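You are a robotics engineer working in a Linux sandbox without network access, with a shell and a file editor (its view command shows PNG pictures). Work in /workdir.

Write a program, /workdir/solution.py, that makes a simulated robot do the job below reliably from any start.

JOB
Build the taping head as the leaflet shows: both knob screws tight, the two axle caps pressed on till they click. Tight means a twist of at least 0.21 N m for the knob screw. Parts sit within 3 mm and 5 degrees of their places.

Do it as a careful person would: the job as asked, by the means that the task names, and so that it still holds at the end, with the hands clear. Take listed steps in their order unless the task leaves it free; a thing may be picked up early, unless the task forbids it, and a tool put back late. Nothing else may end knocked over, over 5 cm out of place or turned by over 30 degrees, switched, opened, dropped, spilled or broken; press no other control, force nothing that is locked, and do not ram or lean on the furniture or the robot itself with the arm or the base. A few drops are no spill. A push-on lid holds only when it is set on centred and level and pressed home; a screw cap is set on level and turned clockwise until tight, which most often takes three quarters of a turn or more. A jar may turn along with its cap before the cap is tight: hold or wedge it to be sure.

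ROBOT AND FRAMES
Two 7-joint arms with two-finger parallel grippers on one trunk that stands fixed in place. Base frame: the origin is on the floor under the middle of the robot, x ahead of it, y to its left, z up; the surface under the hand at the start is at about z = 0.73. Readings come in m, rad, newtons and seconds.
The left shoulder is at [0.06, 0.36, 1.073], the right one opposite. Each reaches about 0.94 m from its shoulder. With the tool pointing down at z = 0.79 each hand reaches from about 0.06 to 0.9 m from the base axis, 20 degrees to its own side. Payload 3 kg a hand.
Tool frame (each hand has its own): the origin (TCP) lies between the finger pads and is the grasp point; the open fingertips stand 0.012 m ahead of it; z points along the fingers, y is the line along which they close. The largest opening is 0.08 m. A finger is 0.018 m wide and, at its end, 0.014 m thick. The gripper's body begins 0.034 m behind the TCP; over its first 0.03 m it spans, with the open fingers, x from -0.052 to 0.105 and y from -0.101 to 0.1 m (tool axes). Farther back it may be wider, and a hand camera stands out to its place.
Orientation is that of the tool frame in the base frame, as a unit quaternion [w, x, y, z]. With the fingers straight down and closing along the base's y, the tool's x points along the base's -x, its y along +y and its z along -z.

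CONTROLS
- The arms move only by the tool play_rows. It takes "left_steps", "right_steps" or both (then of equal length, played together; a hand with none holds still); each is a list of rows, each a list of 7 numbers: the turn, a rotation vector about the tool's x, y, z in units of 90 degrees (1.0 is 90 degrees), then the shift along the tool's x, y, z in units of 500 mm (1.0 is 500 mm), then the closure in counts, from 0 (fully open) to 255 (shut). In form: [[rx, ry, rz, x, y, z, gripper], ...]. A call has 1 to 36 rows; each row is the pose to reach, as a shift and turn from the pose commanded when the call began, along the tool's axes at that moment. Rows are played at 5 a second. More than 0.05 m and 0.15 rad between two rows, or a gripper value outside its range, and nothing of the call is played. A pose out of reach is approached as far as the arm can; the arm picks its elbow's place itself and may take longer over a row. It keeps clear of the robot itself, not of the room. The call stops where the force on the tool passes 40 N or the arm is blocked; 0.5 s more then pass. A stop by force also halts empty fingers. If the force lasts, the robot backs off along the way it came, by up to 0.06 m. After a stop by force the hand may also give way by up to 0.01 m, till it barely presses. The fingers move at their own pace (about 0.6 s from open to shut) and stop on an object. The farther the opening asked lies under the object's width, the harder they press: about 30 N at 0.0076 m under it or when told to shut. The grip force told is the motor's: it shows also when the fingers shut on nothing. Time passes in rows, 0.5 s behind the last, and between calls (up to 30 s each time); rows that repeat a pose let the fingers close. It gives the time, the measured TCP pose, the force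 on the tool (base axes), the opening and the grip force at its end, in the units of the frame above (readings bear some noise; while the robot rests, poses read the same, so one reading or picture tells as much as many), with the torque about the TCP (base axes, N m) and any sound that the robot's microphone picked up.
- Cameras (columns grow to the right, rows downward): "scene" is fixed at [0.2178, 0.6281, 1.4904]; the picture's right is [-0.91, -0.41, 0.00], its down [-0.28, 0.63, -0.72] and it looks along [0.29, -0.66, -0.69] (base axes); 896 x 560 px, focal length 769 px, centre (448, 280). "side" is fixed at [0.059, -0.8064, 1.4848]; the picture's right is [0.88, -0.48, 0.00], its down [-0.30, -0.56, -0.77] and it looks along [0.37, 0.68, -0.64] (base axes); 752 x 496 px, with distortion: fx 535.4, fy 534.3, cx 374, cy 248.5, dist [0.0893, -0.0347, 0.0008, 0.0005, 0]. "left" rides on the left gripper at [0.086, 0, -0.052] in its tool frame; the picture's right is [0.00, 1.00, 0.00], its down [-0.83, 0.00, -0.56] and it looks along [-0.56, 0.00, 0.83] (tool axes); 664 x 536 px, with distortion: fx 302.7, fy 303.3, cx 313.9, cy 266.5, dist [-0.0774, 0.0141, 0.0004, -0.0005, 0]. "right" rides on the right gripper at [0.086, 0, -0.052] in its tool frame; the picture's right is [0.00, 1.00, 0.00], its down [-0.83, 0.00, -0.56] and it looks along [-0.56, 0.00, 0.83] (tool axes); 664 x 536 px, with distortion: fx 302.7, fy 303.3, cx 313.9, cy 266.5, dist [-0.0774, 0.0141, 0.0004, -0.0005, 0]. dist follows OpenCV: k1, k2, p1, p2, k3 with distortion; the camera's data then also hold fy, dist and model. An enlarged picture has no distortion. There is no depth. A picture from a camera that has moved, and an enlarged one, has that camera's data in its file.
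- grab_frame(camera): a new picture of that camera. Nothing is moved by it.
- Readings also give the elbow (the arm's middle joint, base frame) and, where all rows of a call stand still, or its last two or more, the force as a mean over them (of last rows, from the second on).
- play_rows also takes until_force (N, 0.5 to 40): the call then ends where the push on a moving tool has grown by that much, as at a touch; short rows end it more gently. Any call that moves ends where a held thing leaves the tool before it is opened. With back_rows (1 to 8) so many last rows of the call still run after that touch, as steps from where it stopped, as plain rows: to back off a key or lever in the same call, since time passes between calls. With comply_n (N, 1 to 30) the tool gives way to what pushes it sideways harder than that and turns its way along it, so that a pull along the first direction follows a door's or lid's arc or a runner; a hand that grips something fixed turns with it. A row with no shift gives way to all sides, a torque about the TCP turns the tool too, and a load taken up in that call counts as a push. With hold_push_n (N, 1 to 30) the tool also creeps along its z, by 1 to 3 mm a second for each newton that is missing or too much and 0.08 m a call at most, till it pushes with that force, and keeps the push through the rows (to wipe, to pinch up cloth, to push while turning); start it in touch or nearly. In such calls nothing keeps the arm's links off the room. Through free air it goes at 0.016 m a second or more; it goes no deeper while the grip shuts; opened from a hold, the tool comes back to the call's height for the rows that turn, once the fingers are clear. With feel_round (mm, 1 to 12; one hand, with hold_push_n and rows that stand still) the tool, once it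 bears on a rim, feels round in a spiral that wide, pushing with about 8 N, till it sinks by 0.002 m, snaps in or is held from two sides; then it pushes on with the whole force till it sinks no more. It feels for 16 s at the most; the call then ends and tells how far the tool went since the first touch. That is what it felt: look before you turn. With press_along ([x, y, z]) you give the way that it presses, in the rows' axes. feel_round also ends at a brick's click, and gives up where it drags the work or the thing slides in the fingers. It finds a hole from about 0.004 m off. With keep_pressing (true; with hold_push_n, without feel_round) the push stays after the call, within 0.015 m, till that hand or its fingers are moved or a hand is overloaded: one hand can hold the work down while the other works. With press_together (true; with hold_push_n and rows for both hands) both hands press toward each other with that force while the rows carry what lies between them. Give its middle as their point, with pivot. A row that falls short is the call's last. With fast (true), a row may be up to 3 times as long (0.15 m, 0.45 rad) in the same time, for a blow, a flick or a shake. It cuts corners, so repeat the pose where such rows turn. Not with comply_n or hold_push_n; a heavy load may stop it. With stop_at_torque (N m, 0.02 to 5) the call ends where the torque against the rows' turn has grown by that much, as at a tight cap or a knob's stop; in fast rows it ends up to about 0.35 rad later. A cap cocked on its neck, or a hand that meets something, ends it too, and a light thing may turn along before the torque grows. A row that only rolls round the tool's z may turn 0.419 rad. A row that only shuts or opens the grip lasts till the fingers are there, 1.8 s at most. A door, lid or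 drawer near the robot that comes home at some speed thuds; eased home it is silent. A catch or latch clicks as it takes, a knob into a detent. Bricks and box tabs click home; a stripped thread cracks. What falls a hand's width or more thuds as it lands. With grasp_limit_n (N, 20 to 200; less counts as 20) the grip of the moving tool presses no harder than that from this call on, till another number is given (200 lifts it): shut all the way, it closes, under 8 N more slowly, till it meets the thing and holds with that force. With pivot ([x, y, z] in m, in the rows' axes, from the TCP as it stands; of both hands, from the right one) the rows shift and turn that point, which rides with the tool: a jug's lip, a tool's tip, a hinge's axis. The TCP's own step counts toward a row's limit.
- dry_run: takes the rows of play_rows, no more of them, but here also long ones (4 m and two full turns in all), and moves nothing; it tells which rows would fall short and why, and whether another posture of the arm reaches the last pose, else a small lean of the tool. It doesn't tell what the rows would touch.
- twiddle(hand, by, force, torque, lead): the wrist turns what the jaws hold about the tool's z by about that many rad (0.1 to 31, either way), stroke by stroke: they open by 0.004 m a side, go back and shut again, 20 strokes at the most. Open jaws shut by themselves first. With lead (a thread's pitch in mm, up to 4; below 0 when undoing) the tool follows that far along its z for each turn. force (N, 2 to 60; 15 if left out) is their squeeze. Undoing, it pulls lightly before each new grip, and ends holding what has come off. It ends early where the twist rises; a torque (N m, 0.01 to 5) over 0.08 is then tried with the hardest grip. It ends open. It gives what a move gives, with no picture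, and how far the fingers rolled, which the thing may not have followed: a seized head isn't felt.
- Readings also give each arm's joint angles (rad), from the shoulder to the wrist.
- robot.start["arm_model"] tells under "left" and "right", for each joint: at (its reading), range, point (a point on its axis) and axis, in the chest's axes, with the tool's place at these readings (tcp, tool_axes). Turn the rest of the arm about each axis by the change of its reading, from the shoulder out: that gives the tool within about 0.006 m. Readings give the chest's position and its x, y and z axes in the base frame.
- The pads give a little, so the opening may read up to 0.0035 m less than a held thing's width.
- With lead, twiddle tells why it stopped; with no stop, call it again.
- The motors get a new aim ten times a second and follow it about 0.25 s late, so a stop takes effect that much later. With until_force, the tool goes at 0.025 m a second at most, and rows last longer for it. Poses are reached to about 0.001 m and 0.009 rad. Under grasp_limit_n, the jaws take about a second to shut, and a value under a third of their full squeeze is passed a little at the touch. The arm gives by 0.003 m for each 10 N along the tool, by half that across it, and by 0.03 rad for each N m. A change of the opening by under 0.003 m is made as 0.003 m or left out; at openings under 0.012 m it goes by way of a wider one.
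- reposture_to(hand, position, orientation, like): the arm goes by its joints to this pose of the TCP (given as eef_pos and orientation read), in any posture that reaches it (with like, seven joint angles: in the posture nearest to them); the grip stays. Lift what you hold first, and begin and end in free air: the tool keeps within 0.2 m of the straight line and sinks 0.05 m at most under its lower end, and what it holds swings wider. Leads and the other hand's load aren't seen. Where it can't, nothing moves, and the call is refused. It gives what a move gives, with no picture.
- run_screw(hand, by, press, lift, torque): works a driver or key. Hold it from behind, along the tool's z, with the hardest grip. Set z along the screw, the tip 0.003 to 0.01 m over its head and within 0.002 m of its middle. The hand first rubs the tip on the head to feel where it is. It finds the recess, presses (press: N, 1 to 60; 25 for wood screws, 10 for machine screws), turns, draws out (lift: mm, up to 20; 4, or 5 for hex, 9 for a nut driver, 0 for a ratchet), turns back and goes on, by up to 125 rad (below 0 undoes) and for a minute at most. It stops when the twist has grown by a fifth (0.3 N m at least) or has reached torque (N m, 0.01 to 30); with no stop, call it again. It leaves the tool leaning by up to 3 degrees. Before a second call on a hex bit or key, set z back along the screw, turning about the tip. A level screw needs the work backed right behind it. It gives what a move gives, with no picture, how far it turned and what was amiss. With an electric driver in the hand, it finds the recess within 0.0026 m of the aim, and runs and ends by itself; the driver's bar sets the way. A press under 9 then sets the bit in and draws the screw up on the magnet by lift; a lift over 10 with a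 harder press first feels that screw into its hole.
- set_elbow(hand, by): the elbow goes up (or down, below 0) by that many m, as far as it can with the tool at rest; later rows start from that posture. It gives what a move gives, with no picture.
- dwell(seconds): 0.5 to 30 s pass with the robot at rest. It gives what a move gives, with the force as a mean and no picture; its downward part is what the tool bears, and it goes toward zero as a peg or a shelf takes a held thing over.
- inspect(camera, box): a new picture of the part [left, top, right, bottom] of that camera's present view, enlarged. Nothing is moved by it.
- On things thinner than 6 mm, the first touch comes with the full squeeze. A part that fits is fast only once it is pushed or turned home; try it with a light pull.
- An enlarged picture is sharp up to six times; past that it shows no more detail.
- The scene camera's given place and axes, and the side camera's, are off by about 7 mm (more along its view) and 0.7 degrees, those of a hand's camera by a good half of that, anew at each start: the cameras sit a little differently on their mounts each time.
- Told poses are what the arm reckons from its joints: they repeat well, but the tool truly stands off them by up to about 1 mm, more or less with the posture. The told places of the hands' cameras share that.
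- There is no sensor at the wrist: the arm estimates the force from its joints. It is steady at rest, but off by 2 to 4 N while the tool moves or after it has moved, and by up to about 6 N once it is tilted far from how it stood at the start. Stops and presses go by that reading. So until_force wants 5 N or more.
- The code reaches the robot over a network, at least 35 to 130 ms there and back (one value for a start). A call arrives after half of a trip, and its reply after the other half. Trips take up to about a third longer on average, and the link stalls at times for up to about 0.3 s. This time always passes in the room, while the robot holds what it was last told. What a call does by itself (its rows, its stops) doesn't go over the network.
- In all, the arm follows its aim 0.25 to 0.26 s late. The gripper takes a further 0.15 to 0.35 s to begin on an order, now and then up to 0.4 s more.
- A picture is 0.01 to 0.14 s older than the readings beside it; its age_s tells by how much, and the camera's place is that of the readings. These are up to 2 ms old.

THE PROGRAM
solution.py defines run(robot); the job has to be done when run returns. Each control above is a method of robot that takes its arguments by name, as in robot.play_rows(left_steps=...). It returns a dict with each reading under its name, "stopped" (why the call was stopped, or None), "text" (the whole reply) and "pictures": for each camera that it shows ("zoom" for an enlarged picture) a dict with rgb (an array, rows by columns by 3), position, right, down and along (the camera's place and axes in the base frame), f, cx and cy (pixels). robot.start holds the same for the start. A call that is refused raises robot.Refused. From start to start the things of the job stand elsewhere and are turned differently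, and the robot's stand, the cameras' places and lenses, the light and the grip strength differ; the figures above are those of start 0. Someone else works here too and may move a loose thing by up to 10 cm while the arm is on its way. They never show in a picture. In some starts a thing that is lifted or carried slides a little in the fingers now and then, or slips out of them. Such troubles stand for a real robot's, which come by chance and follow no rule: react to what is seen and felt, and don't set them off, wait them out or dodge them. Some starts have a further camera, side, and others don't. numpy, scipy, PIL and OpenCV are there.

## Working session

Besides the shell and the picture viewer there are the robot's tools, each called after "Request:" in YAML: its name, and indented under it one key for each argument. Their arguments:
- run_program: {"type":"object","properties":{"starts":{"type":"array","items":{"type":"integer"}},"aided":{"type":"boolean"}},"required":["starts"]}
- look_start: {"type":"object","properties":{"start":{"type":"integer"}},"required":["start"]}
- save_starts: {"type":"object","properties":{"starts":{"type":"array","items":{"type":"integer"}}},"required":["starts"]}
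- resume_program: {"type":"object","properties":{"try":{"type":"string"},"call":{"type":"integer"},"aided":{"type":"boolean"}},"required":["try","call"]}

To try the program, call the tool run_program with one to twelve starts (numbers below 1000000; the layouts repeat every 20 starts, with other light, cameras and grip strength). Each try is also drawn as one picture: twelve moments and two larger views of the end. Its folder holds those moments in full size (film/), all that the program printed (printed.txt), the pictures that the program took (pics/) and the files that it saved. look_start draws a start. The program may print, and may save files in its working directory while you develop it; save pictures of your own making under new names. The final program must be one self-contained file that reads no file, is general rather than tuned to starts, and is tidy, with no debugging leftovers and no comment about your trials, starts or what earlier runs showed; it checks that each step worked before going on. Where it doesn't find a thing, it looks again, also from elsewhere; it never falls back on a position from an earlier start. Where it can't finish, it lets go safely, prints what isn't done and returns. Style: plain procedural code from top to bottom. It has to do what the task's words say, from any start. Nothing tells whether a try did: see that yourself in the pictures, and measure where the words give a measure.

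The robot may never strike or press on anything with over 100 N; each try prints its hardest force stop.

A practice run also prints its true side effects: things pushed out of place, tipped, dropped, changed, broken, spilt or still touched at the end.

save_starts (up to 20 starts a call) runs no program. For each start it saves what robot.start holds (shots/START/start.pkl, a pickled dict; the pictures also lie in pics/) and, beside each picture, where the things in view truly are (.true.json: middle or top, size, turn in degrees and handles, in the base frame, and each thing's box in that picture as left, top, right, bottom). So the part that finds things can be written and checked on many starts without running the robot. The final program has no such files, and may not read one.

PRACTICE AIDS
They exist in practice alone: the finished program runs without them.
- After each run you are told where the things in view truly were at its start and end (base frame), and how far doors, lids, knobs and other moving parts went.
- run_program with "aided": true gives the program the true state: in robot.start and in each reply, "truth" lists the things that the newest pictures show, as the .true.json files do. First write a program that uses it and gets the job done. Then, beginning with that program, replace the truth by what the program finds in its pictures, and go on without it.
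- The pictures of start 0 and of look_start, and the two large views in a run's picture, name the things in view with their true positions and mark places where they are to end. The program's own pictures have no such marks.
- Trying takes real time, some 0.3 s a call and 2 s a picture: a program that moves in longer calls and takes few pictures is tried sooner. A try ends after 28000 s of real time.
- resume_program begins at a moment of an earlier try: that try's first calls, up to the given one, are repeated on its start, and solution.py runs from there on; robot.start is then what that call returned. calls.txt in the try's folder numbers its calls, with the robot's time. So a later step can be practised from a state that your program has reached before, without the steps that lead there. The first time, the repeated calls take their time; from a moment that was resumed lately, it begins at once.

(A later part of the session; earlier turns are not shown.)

Request:
run_program:
  starts: [280,281,282,283,284,285,286,287,288,289,290,291]

```text
start 280: the program ran to its end; ended at 1050 s after 599 calls; force stops 0; side effects: none; picture: runs/056_start280/film.png
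truly, at the start (base frame, m): head frame middle [0.445, -0.009, 0.778], turned -85.0 degrees; spacer sleeve middle [0.491, 0.192, 0.764], turned -99.0 degrees; spacer sleeve middle [0.689, 0.316, 0.764], turned 137.0 degrees; guide roller middle [0.421, 0.236, 0.763], turned 148.0 degrees; guide roller middle [0.336, -0.032, 0.763], turned -83.0 degrees; guide roller middle [0.335, 0.174, 0.763], turned 112.0 degrees; wiper roller middle [0.649, 0.198, 0.763], turned -75.0 degrees; press roller middle [0.58, 0.057, 0.758], turned -97.0 degrees; flanged bush middle [0.321, -0.161, 0.739], turned 178.0 degrees; flanged bush middle [0.415, 0.152, 0.739], turned -76.0 degrees; tape chute middle [0.466, 0.263, 0.763], turned -85.0 degrees; cover plate middle [0.455, -0.455, 0.746], turned -92.0 degrees; knob screw middle [0.648, -0.327, 0.74], turned -102.0 degrees; knob screw middle [0.575, -0.257, 0.74], turned 71.0 degrees; axle cap middle [0.512, -0.185, 0.738], turned 26.0 degrees; axle cap middle [0.583, -0.485, 0.738], turned -34.0 degrees
truly, at the end (base frame, m): head frame middle [0.444, -0.009, 0.778], turned -85.0 degrees; spacer sleeve middle [0.387, 0.084, 0.777], turned -118.0 degrees; spacer sleeve middle [0.501, -0.102, 0.777], turned 95.0 degrees; guide roller middle [0.478, 0.082, 0.776], turned 65.0 degrees; guide roller middle [0.433, 0.046, 0.776], turned -150.0 degrees; guide roller middle [0.487, 0.006, 0.776], turned 105.0 degrees; wiper roller middle [0.414, -0.104, 0.776], turned -120.0 degrees; press roller middle [0.459, -0.052, 0.777], turned -151.0 degrees; flanged bush middle [0.458, -0.052, 0.752], turned -180.0 degrees; flanged bush middle [0.458, -0.052, 0.801], turned -99.0 degrees; tape chute middle [0.399, -0.011, 0.776],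 turned -85.0 degrees; cover plate middle [0.444, -0.009, 0.826], turned -85.0 degrees; knob screw middle [0.501, -0.102, 0.821], turned -75.0 degrees; knob screw middle [0.387, 0.084, 0.821], turned 163.0 degrees; axle cap middle [0.415, -0.104, 0.825], turned 28.0 degrees; axle cap middle [0.458, -0.052, 0.825], turned -35.0 degrees

start 281: the program ran to its end; ended at 1176 s after 649 calls; force stops 0; side effects: none; picture: runs/056_start281/film.png
truly, at the start (base frame, m): head frame middle [0.442, -0.011, 0.778], turned 91.0 degrees; spacer sleeve middle [0.423, 0.381, 0.764], turned -168.0 degrees; spacer sleeve middle [0.567, 0.071, 0.764], turned 18.0 degrees; guide roller middle [0.554, 0.25, 0.763], turned 62.0 degrees; guide roller middle [0.603, -0.039, 0.763], turned -14.0 degrees; guide roller middle [0.703, 0.214, 0.763], turned 39.0 degrees; wiper roller middle [0.454, 0.325, 0.763], turned -173.0 degrees; press roller middle [0.478, 0.174, 0.758], turned 20.0 degrees; flanged bush middle [0.337, 0.025, 0.739], turned 26.0 degrees; flanged bush middle [0.367, 0.151, 0.739], turned -102.0 degrees; tape chute middle [0.348, 0.257, 0.763], turned 26.0 degrees; cover plate middle [0.376, -0.314, 0.746], turned -92.0 degrees; knob screw middle [0.542, -0.243, 0.74], turned -42.0 degrees; knob screw middle [0.575, -0.201, 0.74], turned -151.0 degrees; axle cap middle [0.599, 0.014, 0.738], turned 147.0 degrees; axle cap middle [0.461, -0.163, 0.738], turned -30.0 degrees
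truly, at the end (base frame, m): head frame middle [0.442, -0.011, 0.778], turned 91.0 degrees; spacer sleeve middle [0.491, -0.109, 0.777], turned 128.0 degrees; spacer sleeve middle [0.392, 0.087, 0.777], turned -14.0 degrees; guide roller middle [0.401, -0.1, 0.776], turned 21.0 degrees; guide roller middle [0.398, -0.024, 0.776], turned -64.0 degrees; guide roller middle [0.449, -0.067, 0.776], turned -59.0 degrees; wiper roller middle [0.478, 0.081, 0.776], turned 145.0 degrees; press roller middle [0.431, 0.032, 0.777], turned 1.0 degrees; flanged bush middle [0.431, 0.033, 0.752], turned -40.0 degrees; flanged bush middle [0.431, 0.033, 0.801], turned -52.0 degrees; tape chute middle [0.486, -0.012, 0.776], turned 91.0 degrees; cover plate middle [0.442, -0.011, 0.826], turned 91.0 degrees; knob screw middle [0.392, 0.086, 0.821], turned 0.0 degrees; knob screw middle [0.491, -0.108, 0.821], turned -121.0 degrees; axle cap middle [0.431, 0.033, 0.825], turned 103.0 degrees; axle cap middle [0.478, 0.082, 0.825], turned -24.0 degrees

start 282: the program ran to its end; ended at 1098 s after 624 calls; force stops 0; side effects: none; picture: runs/056_start282/film.png
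truly, at the start (base frame, m): head frame middle [0.401, -0.081, 0.778], turned -87.0 degrees; spacer sleeve middle [0.511, -0.221, 0.764], turned -172.0 degrees; spacer sleeve middle [0.56, 0.131, 0.764], turned -13.0 degrees; guide roller middle [0.41, 0.148, 0.763], turned -124.0 degrees; guide roller middle [0.539, -0.021, 0.763], turned -128.0 degrees; guide roller middle [0.254, 0.141, 0.763], turned -73.0 degrees; wiper roller middle [0.265, 0.228, 0.763], turned -46.0 degrees; press roller middle [0.466, 0.238, 0.758], turned 113.0 degrees; flanged bush middle [0.482, 0.104, 0.739], turned 131.0 degrees; flanged bush middle [0.288, 0.091, 0.739], turned -80.0 degrees; tape chute middle [0.267, -0.051, 0.763], turned -104.0 degrees; cover plate middle [0.311, -0.401, 0.746], turned -97.0 degrees; knob screw middle [0.539, -0.16, 0.74], turned 59.0 degrees; knob screw middle [0.438, -0.266, 0.74], turned -169.0 degrees; axle cap middle [0.522, -0.31, 0.738], turned -166.0 degrees; axle cap middle [0.411, -0.552, 0.738], turned -36.0 degrees
truly, at the end (base frame, m): head frame middle [0.399, -0.082, 0.778], turned -87.0 degrees; spacer sleeve middle [0.453, -0.177, 0.777], turned 155.0 degrees; spacer sleeve middle [0.346, 0.013, 0.777], turned -65.0 degrees; guide roller middle [0.436, 0.008, 0.776], turned -135.0 degrees; guide roller middle [0.443, -0.067, 0.776], turned -92.0 degrees; guide roller middle [0.39, -0.027, 0.776], turned -179.0 degrees; wiper roller middle [0.367, -0.177, 0.776], turned -113.0 degrees; press roller middle [0.412, -0.126, 0.777], turned 105.0 degrees; flanged bush middle [0.412, -0.126, 0.752], turned -175.0 degrees; flanged bush middle [0.412, -0.126, 0.801], turned -92.0 degrees; tape chute middle [0.355, -0.082, 0.776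], turned -87.0 degrees; cover plate middle [0.399, -0.082, 0.826], turned -87.0 degrees; knob screw middle [0.346, 0.013, 0.821], turned 138.0 degrees; knob screw middle [0.453, -0.177, 0.821], turned -68.0 degrees; axle cap middle [0.367, -0.176, 0.825], turned -148.0 degrees; axle cap middle [0.412, -0.125, 0.825], turned 28.0 degrees

start 283: the program ran to its end; ended at 1128 s after 649 calls; force stops 0; side effects: none; picture: runs/056_start283/film.png
truly, at the start (base frame, m): head frame middle [0.65, -0.05, 0.778], turned -90.0 degrees; spacer sleeve middle [0.782, 0.264, 0.764], turned -68.0 degrees; spacer sleeve middle [0.728, 0.175, 0.764], turned 151.0 degrees; guide roller middle [0.639, 0.257, 0.763], turned 127.0 degrees; guide roller middle [0.534, 0.052, 0.763], turned -9.0 degrees; guide roller middle [0.581, 0.185, 0.763], turned -4.0 degrees; wiper roller middle [0.576, 0.109, 0.763], turned -162.0 degrees; press roller middle [0.553, 0.272, 0.758], turned -41.0 degrees; flanged bush middle [0.711, 0.392, 0.739], turned 153.0 degrees; flanged bush middle [0.63, 0.207, 0.739], turned -94.0 degrees; tape chute middle [0.68, 0.105, 0.763], turned 10.0 degrees; cover plate middle [0.601, -0.327, 0.746], turned -90.0 degrees; knob screw middle [0.537, -0.046, 0.74], turned 179.0 degrees; knob screw middle [0.745, -0.118, 0.74], turned -90.0 degrees; axle cap middle [0.829, -0.217, 0.738], turned -50.0 degrees; axle cap middle [0.502, -0.315, 0.738], turned -44.0 degrees
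truly, at the end (base frame, m): head frame middle [0.65, -0.05, 0.778], turned -90.0 degrees; spacer sleeve middle [0.698, -0.148, 0.777], turned -71.0 degrees; spacer sleeve middle [0.601, 0.047, 0.777], turned 134.0 degrees; guide roller middle [0.694, -0.038, 0.776], turned 115.0 degrees; guide roller middle [0.644, 0.006, 0.776], turned -92.0 degrees; guide roller middle [0.691, 0.038, 0.776], turned -21.0 degrees; wiper roller middle [0.612, -0.142, 0.776], turned 173.0 degrees; press roller middle [0.66, -0.094, 0.777], turned -157.0 degrees; flanged bush middle [0.659, -0.094, 0.752], turned 151.0 degrees; flanged bush middle [0.66, -0.094, 0.801], turned 172.0 degrees; tape chute middle [0.605, -0.048, 0.776], turned -90.0 degrees; cover plate middle [0.65, -0.05, 0.826], turned -90.0 degrees; knob screw middle [0.698, -0.148, 0.821], turned -72.0 degrees; knob screw middle [0.601, 0.048, 0.821], turned 54.0 degrees; axle cap middle [0.612, -0.142, 0.825], turned 3.0 degrees; axle cap middle [0.66, -0.094, 0.825], turned -30.0 degrees

start 284: the program ran to its end; ended at 1156 s after 635 calls; force stops 0; side effects: none; picture: runs/056_start284/film.png
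truly, at the start (base frame, m): head frame middle [0.585, -0.044, 0.778], turned 82.0 degrees; spacer sleeve middle [0.529, 0.116, 0.764], turned 45.0 degrees; spacer sleeve middle [0.397, 0.321, 0.764], turned 113.0 degrees; guide roller middle [0.372, 0.223, 0.763], turned 67.0 degrees; guide roller middle [0.443, -0.155, 0.763], turned -118.0 degrees; guide roller middle [0.527, 0.185, 0.763], turned -168.0 degrees; wiper roller middle [0.608, 0.298, 0.763], turned 139.0 degrees; press roller middle [0.615, 0.217, 0.758], turned -106.0 degrees; flanged bush middle [0.461, 0.155, 0.739], turned -25.0 degrees; flanged bush middle [0.377, 0.108, 0.739], turned -78.0 degrees; tape chute middle [0.453, -0.022, 0.763], turned -51.0 degrees; cover plate middle [0.441, -0.349, 0.746], turned -89.0 degrees; knob screw middle [0.387, -0.168, 0.74], turned 58.0 degrees; knob screw middle [0.673, -0.372, 0.74], turned -39.0 degrees; axle cap middle [0.428, 0.052, 0.738], turned -136.0 degrees; axle cap middle [0.379, -0.056, 0.738], turned -148.0 degrees
truly, at the end (base frame, m): head frame middle [0.583, -0.044, 0.778], turned 82.0 degrees; spacer sleeve middle [0.617, -0.148, 0.777], turned 28.0 degrees; spacer sleeve middle [0.549, 0.06, 0.777], turned 81.0 degrees; guide roller middle [0.581, -0.1, 0.776], turned 52.0 degrees; guide roller middle [0.538, -0.05, 0.776], turned -96.0 degrees; guide roller middle [0.529, -0.125, 0.776], turned 170.0 degrees; wiper roller middle [0.633, 0.042, 0.776], turned 76.0 degrees; press roller middle [0.579, 0.001, 0.777], turned -134.0 degrees; flanged bush middle [0.579, 0.001, 0.752], turned -79.0 degrees; flanged bush middle [0.579, 0.001, 0.801], turned -75.0 degrees; tape chute middle [0.627, -0.052, 0.776], turned 82.0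 degrees; cover plate middle [0.583, -0.044, 0.826], turned 82.0 degrees; knob screw middle [0.617, -0.147, 0.821], turned 141.0 degrees; knob screw middle [0.549, 0.06, 0.821], turned 142.0 degrees; axle cap middle [0.634, 0.042, 0.825], turned -76.0 degrees; axle cap middle [0.579, 0.001, 0.825], turned -148.0 degrees

start 285: the program ran to its end; ended at 1092 s after 602 calls; force stops 1, the hardest at 40 N; side effects: none; picture: runs/056_start285/film.png
truly, at the start (base frame, m): head frame middle [0.56, -0.11, 0.778], turned 87.0 degrees; spacer sleeve middle [0.567, 0.215, 0.764], turned -45.0 degrees; spacer sleeve middle [0.472, 0.141, 0.764], turned 78.0 degrees; guide roller middle [0.399, -0.222, 0.763], turned -106.0 degrees; guide roller middle [0.415, -0.133, 0.763], turned -122.0 degrees; guide roller middle [0.548, 0.075, 0.763], turned 122.0 degrees; wiper roller middle [0.543, 0.135, 0.763], turned -56.0 degrees; press roller middle [0.643, 0.054, 0.758], turned 76.0 degrees; flanged bush middle [0.44, 0.249, 0.739], turned -101.0 degrees; flanged bush middle [0.459, 0.076, 0.739], turned -57.0 degrees; tape chute middle [0.539, 0.315, 0.763], turned 135.0 degrees; cover plate middle [0.457, -0.408, 0.746], turned -102.0 degrees; knob screw middle [0.701, -0.243, 0.74], turned 12.0 degrees; knob screw middle [0.706, -0.438, 0.74], turned 77.0 degrees; axle cap middle [0.608, -0.272, 0.738], turned 174.0 degrees; axle cap middle [0.669, -0.475, 0.738], turned 69.0 degrees
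truly, at the end (base frame, m): head frame middle [0.559, -0.11, 0.778], turned 87.0 degrees; spacer sleeve middle [0.516, -0.01, 0.777], turned -66.0 degrees; spacer sleeve middle [0.602, -0.21, 0.777], turned 54.0 degrees; guide roller middle [0.515, -0.12, 0.776], turned -94.0 degrees; guide roller middle [0.563, -0.166, 0.776], turned -81.0 degrees; guide roller middle [0.513, -0.196, 0.776], turned 95.0 degrees; wiper roller middle [0.602, -0.02, 0.776], turned -100.0 degrees; press roller middle [0.552, -0.066, 0.777], turned 54.0 degrees; flanged bush middle [0.552, -0.065, 0.752], turned -73.0 degrees; flanged bush middle [0.551, -0.066, 0.801], turned -20.0 degrees; tape chute middle [0.604, -0.114, 0.776], turned 87.0 degrees; cover plate middle [0.559, -0.11, 0.826], turned 87.0 degrees; knob screw middle [0.602, -0.21, 0.821], turned 110.0 degrees; knob screw middle [0.516, -0.01, 0.821], turned -175.0 degrees; axle cap middle [0.601, -0.02, 0.825], turned 128.0 degrees; axle cap middle [0.551, -0.066, 0.825], turned 145.0 degrees

start 286: the program ran to its end; ended at 1171 s after 599 calls; force stops 0; side effects: none; picture: runs/056_start286/film.png
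truly, at the start (base frame, m): head frame middle [0.408, -0.049, 0.778], turned -90.0 degrees; spacer sleeve middle [0.565, -0.075, 0.764], turned -133.0 degrees; spacer sleeve middle [0.426, 0.397, 0.764], turned -134.0 degrees; guide roller middle [0.509, 0.227, 0.763], turned -2.0 degrees; guide roller middle [0.551, 0.212, 0.763], turned -93.0 degrees; guide roller middle [0.258, -0.03, 0.763], turned 103.0 degrees; wiper roller middle [0.402, 0.127, 0.763], turned 178.0 degrees; press roller middle [0.292, -0.095, 0.758], turned 174.0 degrees; flanged bush middle [0.46, 0.108, 0.739], turned 127.0 degrees; flanged bush middle [0.356, 0.239, 0.739], turned -128.0 degrees; tape chute middle [0.32, 0.127, 0.763], turned -147.0 degrees; cover plate middle [0.287, -0.312, 0.746], turned -90.0 degrees; knob screw middle [0.469, -0.443, 0.74], turned 26.0 degrees; knob screw middle [0.439, -0.191, 0.74], turned -165.0 degrees; axle cap middle [0.224, -0.167, 0.738], turned -47.0 degrees; axle cap middle [0.557, 0.0, 0.738], turned 114.0 degrees
truly, at the end (base frame, m): head frame middle [0.407, -0.05, 0.778], turned -90.0 degrees; spacer sleeve middle [0.454, -0.148, 0.777], turned 129.0 degrees; spacer sleeve middle [0.36, 0.048, 0.777], turned 180.0 degrees; guide roller middle [0.45, 0.037, 0.776], turned -44.0 degrees; guide roller middle [0.402, 0.006, 0.776], turned -157.0 degrees; guide roller middle [0.451, -0.038, 0.776], turned 146.0 degrees; wiper roller middle [0.369, -0.142, 0.776], turned 155.0 degrees; press roller middle [0.417, -0.095, 0.777], turned -91.0 degrees; flanged bush middle [0.417, -0.094, 0.752], turned 179.0 degrees; flanged bush middle [0.417, -0.094, 0.801], turned 172.0 degrees; tape chute middle [0.363, -0.048, 0.776], turned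 -90.0 degrees; cover plate middle [0.407, -0.05, 0.826], turned -91.0 degrees; knob screw middle [0.454, -0.148, 0.821], turned 141.0 degrees; knob screw middle [0.36, 0.048, 0.821], turned -142.0 degrees; axle cap middle [0.368, -0.142, 0.825], turned -21.0 degrees; axle cap middle [0.417, -0.094, 0.825], turned 39.0 degrees

start 287: the program ran to its end; ended at 1119 s after 589 calls; force stops 0; side effects: none; picture: runs/056_start287/film.png
truly, at the start (base frame, m): head frame middle [0.489, -0.042, 0.778], turned -18.0 degrees; spacer sleeve middle [0.29, 0.155, 0.764], turned 88.0 degrees; spacer sleeve middle [0.503, 0.257, 0.764], turned -4.0 degrees; guide roller middle [0.359, 0.378, 0.763], turned 115.0 degrees; guide roller middle [0.428, 0.204, 0.763], turned 111.0 degrees; guide roller middle [0.342, 0.195, 0.763], turned 99.0 degrees; wiper roller middle [0.572, 0.281, 0.763], turned 48.0 degrees; press roller middle [0.557, 0.115, 0.758], turned 25.0 degrees; flanged bush middle [0.321, -0.072, 0.739], turned -65.0 degrees; flanged bush middle [0.333, 0.144, 0.739], turned -88.0 degrees; tape chute middle [0.403, 0.129, 0.763], turned 129.0 degrees; cover plate middle [0.383, -0.408, 0.746], turned 104.0 degrees; knob screw middle [0.593, -0.286, 0.74], turned 136.0 degrees; knob screw middle [0.591, -0.381, 0.74], turned -160.0 degrees; axle cap middle [0.584, -0.203, 0.738], turned -63.0 degrees; axle cap middle [0.323, -0.177, 0.738], turned 113.0 degrees
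truly, at the end (base frame, m): head frame middle [0.488, -0.042, 0.778], turned -18.0 degrees; spacer sleeve middle [0.597, -0.028, 0.777], turned 123.0 degrees; spacer sleeve middle [0.381, -0.058, 0.777], turned -44.0 degrees; guide roller middle [0.434, -0.03, 0.776], turned 22.0 degrees; guide roller middle [0.418, 0.025, 0.776], turned 91.0 degrees; guide roller middle [0.491, 0.003, 0.776], turned 88.0 degrees; wiper roller middle [0.564, -0.107, 0.776], turned 0.0 degrees; press roller middle [0.533, -0.046, 0.777], turned -19.0 degrees; flanged bush middle [0.533, -0.046, 0.752], turned -25.0 degrees; flanged bush middle [0.533, -0.047, 0.801], turned -44.0 degrees; tape chute middle [0.473, -0.084, 0.776], turned -18.0 degrees; cover plate middle [0.488, -0.042, 0.826], turned -18.0 degrees; knob screw middle [0.597, -0.027, 0.821], turned 142.0 degrees; knob screw middle [0.38, -0.057, 0.821], turned -12.0 degrees; axle cap middle [0.533, -0.046, 0.825], turned -171.0 degrees; axle cap middle [0.564, -0.107, 0.825], turned 117.0 degrees

start 288: the program ran to its end; ended at 1097 s after 606 calls; force stops 2, the hardest at 55 N; side effects: none; picture: runs/056_start288/film.png
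truly, at the start (base frame, m): head frame middle [0.382, -0.18, 0.778], turned -87.0 degrees; spacer sleeve middle [0.466, 0.079, 0.764], turned -73.0 degrees; spacer sleeve middle [0.516, 0.026, 0.764], turned -171.0 degrees; guide roller middle [0.51, -0.26, 0.763], turned 22.0 degrees; guide roller middle [0.598, 0.15, 0.763], turned -156.0 degrees; guide roller middle [0.529, -0.159, 0.763], turned -42.0 degrees; wiper roller middle [0.32, 0.221, 0.763], turned 1.0 degrees; press roller middle [0.306, 0.037, 0.758], turned 2.0 degrees; flanged bush middle [0.435, 0.014, 0.739], turned 37.0 degrees; flanged bush middle [0.241, 0.115, 0.739], turned -81.0 degrees; tape chute middle [0.269, -0.037, 0.763], turned 79.0 degrees; cover plate middle [0.307, -0.54, 0.746], turned 94.0 degrees; knob screw middle [0.423, -0.471, 0.74], turned -13.0 degrees; knob screw middle [0.555, -0.474, 0.74], turned -76.0 degrees; axle cap middle [0.522, -0.404, 0.738], turned 39.0 degrees; axle cap middle [0.277, -0.219, 0.738], turned 115.0 degrees
truly, at the end (base frame, m): head frame middle [0.381, -0.181, 0.778], turned -87.0 degrees; spacer sleeve middle [0.328, -0.085, 0.777], turned -85.0 degrees; spacer sleeve middle [0.433, -0.277, 0.777], turned -162.0 degrees; guide roller middle [0.372, -0.126, 0.776], turned 88.0 degrees; guide roller middle [0.419, -0.091, 0.776], turned 169.0 degrees; guide roller middle [0.424, -0.167, 0.776], turned -18.0 degrees; wiper roller middle [0.347, -0.275, 0.776], turned -107.0 degrees; press roller middle [0.392, -0.225, 0.777], turned -19.0 degrees; flanged bush middle [0.393, -0.225, 0.752], turned 68.0 degrees; flanged bush middle [0.393, -0.225, 0.801], turned -106.0 degrees; tape chute middle [0.336, -0.181, 0.776], turned -87.0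 degrees; cover plate middle [0.381, -0.181, 0.826], turned -88.0 degrees; knob screw middle [0.433, -0.277, 0.821], turned 93.0 degrees; knob screw middle [0.329, -0.085, 0.821], turned 112.0 degrees; axle cap middle [0.393, -0.224, 0.825], turned 104.0 degrees; axle cap middle [0.347, -0.275, 0.826], turned 153.0 degrees

start 289: the program ran to its end; ended at 1022 s after 568 calls; force stops 0; side effects: none; picture: runs/056_start289/film.png
truly, at the start (base frame, m): head frame middle [0.577, -0.087, 0.778], turned -81.0 degrees; spacer sleeve middle [0.601, 0.127, 0.764], turned 52.0 degrees; spacer sleeve middle [0.339, 0.028, 0.764], turned -180.0 degrees; guide roller middle [0.329, 0.173, 0.763], turned -75.0 degrees; guide roller middle [0.461, 0.033, 0.763], turned 83.0 degrees; guide roller middle [0.512, 0.186, 0.763], turned -81.0 degrees; wiper roller middle [0.5, 0.099, 0.763], turned 162.0 degrees; press roller middle [0.381, 0.29, 0.758], turned 44.0 degrees; flanged bush middle [0.403, -0.05, 0.739], turned -73.0 degrees; flanged bush middle [0.384, 0.144, 0.739], turned -104.0 degrees; tape chute middle [0.389, -0.152, 0.763], turned 90.0 degrees; cover plate middle [0.419, -0.411, 0.746], turned -107.0 degrees; knob screw middle [0.602, -0.256, 0.74], turned 107.0 degrees; knob screw middle [0.6, -0.519, 0.74], turned -16.0 degrees; axle cap middle [0.372, -0.23, 0.738], turned -45.0 degrees; axle cap middle [0.648, -0.361, 0.738], turned -118.0 degrees
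truly, at the end (base frame, m): head frame middle [0.576, -0.087, 0.778], turned -81.0 degrees; spacer sleeve middle [0.639, -0.176, 0.777], turned 64.0 degrees; spacer sleeve middle [0.513, 0.001, 0.777], turned 169.0 degrees; guide roller middle [0.562, -0.033, 0.776], turned -79.0 degrees; guide roller middle [0.618, -0.068, 0.776], turned 67.0 degrees; guide roller middle [0.604, 0.006, 0.776], turned -92.0 degrees; wiper roller middle [0.554, -0.184, 0.776], turned 142.0 degrees; press roller middle [0.594, -0.129, 0.777], turned 21.0 degrees; flanged bush middle [0.593, -0.129, 0.752], turned -70.0 degrees; flanged bush middle [0.593, -0.13, 0.801], turned 171.0 degrees; tape chute middle [0.532, -0.093, 0.776], turned -80.0 degrees; cover plate middle [0.576, -0.087, 0.826], turned -81.0 degrees; knob screw middle [0.639, -0.176, 0.821], turned 122.0 degrees; knob screw middle [0.513, 0.002, 0.821], turned 154.0 degrees; axle cap middle [0.554, -0.184, 0.825], turned -44.0 degrees; axle cap middle [0.593, -0.129, 0.825], turned -77.0 degrees

start 290: the program ran to its end; ended at 1066 s after 564 calls; force stops 0; side effects: none; picture: runs/056_start290/film.png
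truly, at the start (base frame, m): head frame middle [0.423, -0.146, 0.778], turned -85.0 degrees; spacer sleeve middle [0.378, 0.161, 0.764], turned 172.0 degrees; spacer sleeve middle [0.514, 0.077, 0.764], turned 46.0 degrees; guide roller middle [0.44, 0.031, 0.763], turned 13.0 degrees; guide roller middle [0.577, -0.003, 0.763], turned 96.0 degrees; guide roller middle [0.316, 0.173, 0.763], turned 40.0 degrees; wiper roller middle [0.372, 0.027, 0.763], turned -32.0 degrees; press roller middle [0.47, 0.158, 0.758], turned 115.0 degrees; flanged bush middle [0.279, -0.158, 0.739], turned -159.0 degrees; flanged bush middle [0.312, 0.014, 0.739], turned -56.0 degrees; tape chute middle [0.496, 0.239, 0.763], turned -143.0 degrees; cover plate middle [0.347, -0.42, 0.746], turned -90.0 degrees; knob screw middle [0.551, -0.212, 0.74], turned -158.0 degrees; knob screw middle [0.488, -0.336, 0.74], turned 124.0 degrees; axle cap middle [0.615, -0.441, 0.738], turned -12.0 degrees; axle cap middle [0.603, -0.38, 0.738], turned -36.0 degrees
truly, at the end (base frame, m): head frame middle [0.422, -0.147, 0.778], turned -85.0 degrees; spacer sleeve middle [0.479, -0.241, 0.777], turned 152.0 degrees; spacer sleeve middle [0.366, -0.054, 0.777], turned 32.0 degrees; guide roller middle [0.465, -0.131, 0.776], turned 37.0 degrees; guide roller middle [0.456, -0.056, 0.776], turned 120.0 degrees; guide roller middle [0.412, -0.092, 0.776], turned -82.0 degrees; wiper roller middle [0.392, -0.242, 0.776], turned -53.0 degrees; press roller middle [0.436, -0.19, 0.777], turned 92.0 degrees; flanged bush middle [0.437, -0.19, 0.801], turned -145.0 degrees; tape chute middle [0.377, -0.149, 0.776], turned -85.0 degrees; cover plate middle [0.422, -0.147, 0.826], turned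 -85.0 degrees; knob screw middle [0.366, -0.054, 0.821], turned -7.0 degrees; knob screw middle [0.479, -0.24, 0.821], turned 152.0 degrees; axle cap middle [0.436, -0.19, 0.825], turned 30.0 degrees; axle cap middle [0.393, -0.242, 0.825], turned -34.0 degrees; screw rack middle [0.515, -0.44, 0.745], turned -90.0 degrees

start 291: the program ran to its end; ended at 1123 s after 630 calls; force stops 0; side effects: none; picture: runs/056_start291/film.png
truly, at the start (base frame, m): head frame middle [0.503, -0.069, 0.778], turned 90.0 degrees; spacer sleeve middle [0.639, 0.373, 0.764], turned -95.0 degrees; spacer sleeve middle [0.674, 0.198, 0.764], turned 110.0 degrees; guide roller middle [0.596, 0.14, 0.763], turned 13.0 degrees; guide roller middle [0.423, 0.263, 0.763], turned -63.0 degrees; guide roller middle [0.697, 0.252, 0.763], turned 146.0 degrees; wiper roller middle [0.654, -0.026, 0.763], turned -62.0 degrees; press roller middle [0.407, 0.318, 0.758], turned 179.0 degrees; flanged bush middle [0.383, -0.019, 0.739], turned 6.0 degrees; flanged bush middle [0.474, 0.093, 0.739], turned -76.0 degrees; tape chute middle [0.378, 0.047, 0.763], turned -40.0 degrees; cover plate middle [0.411, -0.368, 0.746], turned -95.0 degrees; knob screw middle [0.641, -0.146, 0.74], turned -13.0 degrees; knob screw middle [0.414, -0.126, 0.74], turned 5.0 degrees; axle cap middle [0.659, -0.303, 0.738], turned 40.0 degrees; axle cap middle [0.673, -0.439, 0.738], turned -34.0 degrees
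truly, at the end (base frame, m): head frame middle [0.502, -0.069, 0.778], turned 90.0 degrees; spacer sleeve middle [0.454, 0.029, 0.777], turned -137.0 degrees; spacer sleeve middle [0.551, -0.167, 0.777], turned 69.0 degrees; guide roller middle [0.461, -0.157, 0.776], turned -20.0 degrees; guide roller middle [0.459, -0.081, 0.776], turned -99.0 degrees; guide roller middle [0.508, -0.125, 0.776], turned 125.0 degrees; wiper roller middle [0.54, 0.023, 0.776], turned -130.0 degrees; press roller middle [0.492, -0.025, 0.777], turned 134.0 degrees; flanged bush middle [0.492, -0.025, 0.752], turned 149.0 degrees; flanged bush middle [0.492, -0.025, 0.801], turned -41.0 degrees; tape chute middle [0.547, -0.071, 0.776], turned 90.0 degrees; cover plate middle [0.502, -0.069, 0.826], turned 90.0 degrees; knob screw middle [0.454, 0.029, 0.821], turned -140.0 degrees; knob screw middle [0.55, -0.167, 0.821], turned -49.0 degrees; axle cap middle [0.54, 0.023, 0.825], turned 121.0 degrees; axle cap middle [0.492, -0.025, 0.825], turned 5.0 degrees
```

```bash
cd /workdir; cat runs/056_start288/printed.txt; wc -l runs/056_start288/calls.txt; tail -75 runs/056_start288/calls.txt | cut -c1-260; cat src/70_job.py
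```

```text
606 runs/056_start288/calls.txt
532 1012.9 s play_rows
533 1014.7 s play_rows
534 1014.8 s inspect
535 1015.3 s inspect
536 1017.0 s dry_run
537 1017.1 s dry_run
538 1018.3 s play_rows
539 1018.4 s dry_run
540 1021.8 s play_rows
541 1021.8 s grab_frame
542 1022.0 s inspect
543 1024.4 s play_rows
544 1024.5 s inspect
545 1025.5 s play_rows
546 1027.7 s play_rows
547 1028.8 s play_rows
548 1032.3 s play_rows
549 1032.4 s dry_run
550 1032.5 s dry_run
551 1036.3 s play_rows
552 1036.4 s inspect
553 1036.5 s inspect
554 1038.6 s play_rows
555 1038.7 s inspect
556 1038.8 s inspect
557 1040.7 s play_rows
558 1042.3 s play_rows
559 1043.9 s play_rows
560 1045.9 s play_rows
561 1047.9 s play_rows
562 1048.0 s inspect
563 1048.5 s inspect
564 1049.4 s dry_run
565 1049.5 s dry_run
566 1049.6 s dry_run
567 1049.7 s dry_run
568 1049.7 s dry_run
569 1049.8 s dry_run
570 1050.6 s play_rows
571 1050.7 s dry_run
572 1054.7 s play_rows
573 1054.8 s grab_frame
574 1054.9 s inspect
575 1057.4 s play_rows
576 1057.4 s inspect
577 1058.5 s play_rows
578 1060.7 s play_rows
579 1061.9 s play_rows
580 1065.2 s play_rows
581 1065.3 s dry_run
582 1065.4 s dry_run
583 1069.0 s play_rows
584 1069.1 s inspect
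585 1069.2 s inspect
586 1071.3 s play_rows
587 1071.4 s inspect
588 1071.5 s inspect
589 1073.4 s play_rows
590 1075.0 s play_rows
591 1076.7 s play_rows
592 1079.1 s play_rows
593 1081.1 s play_rows
594 1081.2 s inspect
595 1081.8 s inspect
596 1082.7 s play_rows
597 1083.6 s play_rows
598 1085.8 s play_rows
599 1087.0 s play_rows
600 1088.5 s play_rows
601 1089.6 s play_rows
602 1091.6 s play_rows
603 1091.7 s inspect
604 1092.3 s inspect
605 1092.4 s dry_run
606 1096.6 s play_rows


# ----------------------------------------------------------------- the job

# The leaflet's steps: the part, its seat on the frame, and how far over that the hand stops.
STEPS = [("lower bush", (*PRESS_PIN, 12.7), 42), ("press", (*PRESS_PIN, 17.7), 1),
         ("upper bush", (*PRESS_PIN, 61.7), 3), *[("guide", (*pin, 12.7), 1) for pin in GUIDE_PINS],
         ("wiper", (*WIPER_PIN, 12.7), 1), ("chute", (-2, -46, 12.3), 1),
         *[("sleeve", (*post, 12.5), 1) for post in POSTS], ("plate", (0, 0, 80.3), 0.5),
         *[("screw", (*post, 73.4), 5) for post in POSTS],
         *[("cap", (*pin, 86), 4) for pin in (PRESS_PIN, WIPER_PIN)]]
TORQUE, LEAST_TORQUE, PITCH = 0.34, 0.28, 1.25
KNOB_LEVEL = 0.1055  # of the tool over the frame's base, with the pads full on the knob of a tight screw


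def turn_in(robot, hand, angle, torques):
    """Turns the screw by the angle, once for each torque, keeping the jaws well down on the knob.

    Tells whether the twist came up.
    """
    arm = ARMS[hand]
    for torque in torques:
        why = read_arms(robot.twiddle(hand=hand, by=angle, torque=torque, lead=PITCH))["stopped"] or ""
        if not holds(hand):
            break
        crept_up = arm["tool"][2, 3] - head()["T"][2, 3] - KNOB_LEVEL
        slipped = re.search(r"about ([0-9.]+) N m", why)
        if crept_up > 0.004:
            set_jaws(robot, hand, arm["opening"])
            feel(robot, hand, raised(arm["tool"], 0.002 - crept_up))
        elif "torque asked for" in why or (slipped and float(slipped[1]) >= LEAST_TORQUE):
            return True
    return False


def tighten(robot, hand):
    """Turns the screw in until the twist comes up, and then tries it again. Tells whether it is tight."""
    turn_in(robot, hand, 12, [TORQUE] * 6)
    return turn_in(robot, hand, 2, [TORQUE] * 3 + [LEAST_TORQUE] * 3)


def click_on(robot, hand):
    """Presses the cap down. Tells whether it was heard to snap on."""
    feel(robot, hand, raised(ARMS[hand]["tool"], -0.014), 28)
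    return any("snap" in sound or "click" in sound for sound in SOUNDS)


FASTENERS = {"screw": tighten, "cap": click_on}


def gap_over(robot, hand, thing, seat):
    """How far over its seat the picture shows the part, or None if it is not there."""
    thing["T"] = head()["T"] @ seat
    is_there(robot, hand, head())
    thing["T"] = place = head()["T"] @ seat
    heights = np.arange(0, (PIN_TOP + 4) * MM - seat[2, 3], 0.004)
    for some in (heights[:1], heights):
        view = look(robot, hand, np.vstack([skin_of(thing), skin_of(thing) + some[-1] * UP]))
        T, share = clearest(fit(thing["kind"], raised(place, height), [view], (0.7, 0.7, 3, 0.5, 0.5, 1), 2.5,
                                without(thing)) for height in some)
        if share > (0.8 if some is not heights else 0.6):
            return T[2, 3] - place[2, 3]
    return None


def finish(robot, hand, thing, grip, seat, stop):
    """Fastens a part that has been lowered on to the head, lets go and checks it. Tells whether it is on."""
    kind = thing["kind"]
    seat = seat @ pose(rotation=turn("z", heading((inv(head()["T"]) @ thing["T"])[:, 0]) * (kind in ROUND)))
    fast = kind not in FASTENERS
    for _ in range(3):
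        if holds(hand) and kind in FASTENERS:
            fast = FASTENERS[kind](robot, hand)
        let_go(robot, hand)
        gap = gap_over(robot, hand, thing, seat)
        if gap is None:
            return False
        if fast and gap < max(0.002, stop - 0.004):
            return True
        thing["T"] = head()["T"] @ raised(seat, gap)
        grip = aloft(grip, hand_boxes(FULL_OPENING)[[0, 3]], HOLDS[kind][1] * MM)
        set_jaws(robot, hand, opening_for(kind, grip))
        if grasp(robot, hand, thing, grip) and kind not in FASTENERS:
            feel(robot, hand, head()["T"] @ raised(seat, stop) @ ARMS[hand]["grip"], 20)
        elif ARMS[hand]["held"] and not holds(hand):
            let_go(robot, hand)
            return False
    let_go(robot, hand)
    raise Trouble(f"the {NAMES[kind]} does not go home")


def fit_part(robot, kind, place, stop):
    """One step of the leaflet."""
    seat = pose(np.array(place) * MM)
    for _ in range(24):
        thing, hand, tool, goals, host = next_move(robot, kind, raised(seat, stop * MM))
        grip, seats = inv(thing["T"]) @ tool, relative(goals, host)
        if kind == "plate" and host and not sight(robot, hand, seat, grip):
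            continue
        if not take(robot, hand, thing, grip):
            continue
        SOUNDS.clear()
        place = put(robot, hand, host, seats)
        over_seat = host is head() and norm((inv(head()["T"] @ seat) @ thing["T"])[:2, 3]) < 0.01
        if place is None and holds(hand):
            set_aside(robot, hand)
        elif not over_seat:
            leave(robot, hand, place)
        elif finish(robot, hand, thing, grip, seat, stop * MM):
            MODELS["head"] = joined(MODELS["head"], MODELS[kind], seat[:3, 3])
            THINGS[:] = without(thing)
            for other in THINGS:
                other["sure"] = False
            return
        else:
            look_for(robot, [thing])
    raise Trouble(f"the {NAMES[kind]} could not be fitted")


def fetch_early(robot):
    """Moves away the small parts that would be shut in once the head has been built up."""
    built = MODELS["frame"]
    for kind, place, _ in STEPS:
        built = joined(built, MODELS[kind], np.array(place) * MM)
    with_margin = carry(head()["T"], built["skin"] * [1.06, 1.11, 1])
    points = np.vstack([with_margin, obstacles(things("easel") + things("block"))])
    for thing in things("cap") + things("screw"):
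        if not (thing["kind"] == "screw" and upright(thing["T"])) and cost_to_take(thing, points) > 4:
            plan = choose(robot, [thing], free_places(thing, as_it_rests(thing)))
            if plan and take(robot, plan[1], thing, inv(thing["T"]) @ plan[2]):
                set_aside(robot, plan[1])


def withdraw(robot, hand):
    """Gets the hand empty and out of the way."""
    try:
        if holds(hand):
            set_aside(robot, hand)
        park(robot, hand)
    except (Trouble, robot.Refused) as trouble:
        print(f"The {hand} hand is not clear: {trouble}")


def run(robot):
    set_up(robot)
    done = 0
    try:
        take_stock(robot)
        for step in STEPS:
            fetch_early(robot)
            fit_part(robot, *step)
            done += 1
    except (Trouble, robot.Refused) as trouble:
        print(f"Stopped: {trouble}.")
        print("Not fitted:", ", ".join(NAMES[kind] for kind, _, _ in STEPS[done:]))
    for hand in HANDS:
        withdraw(robot, hand)
```

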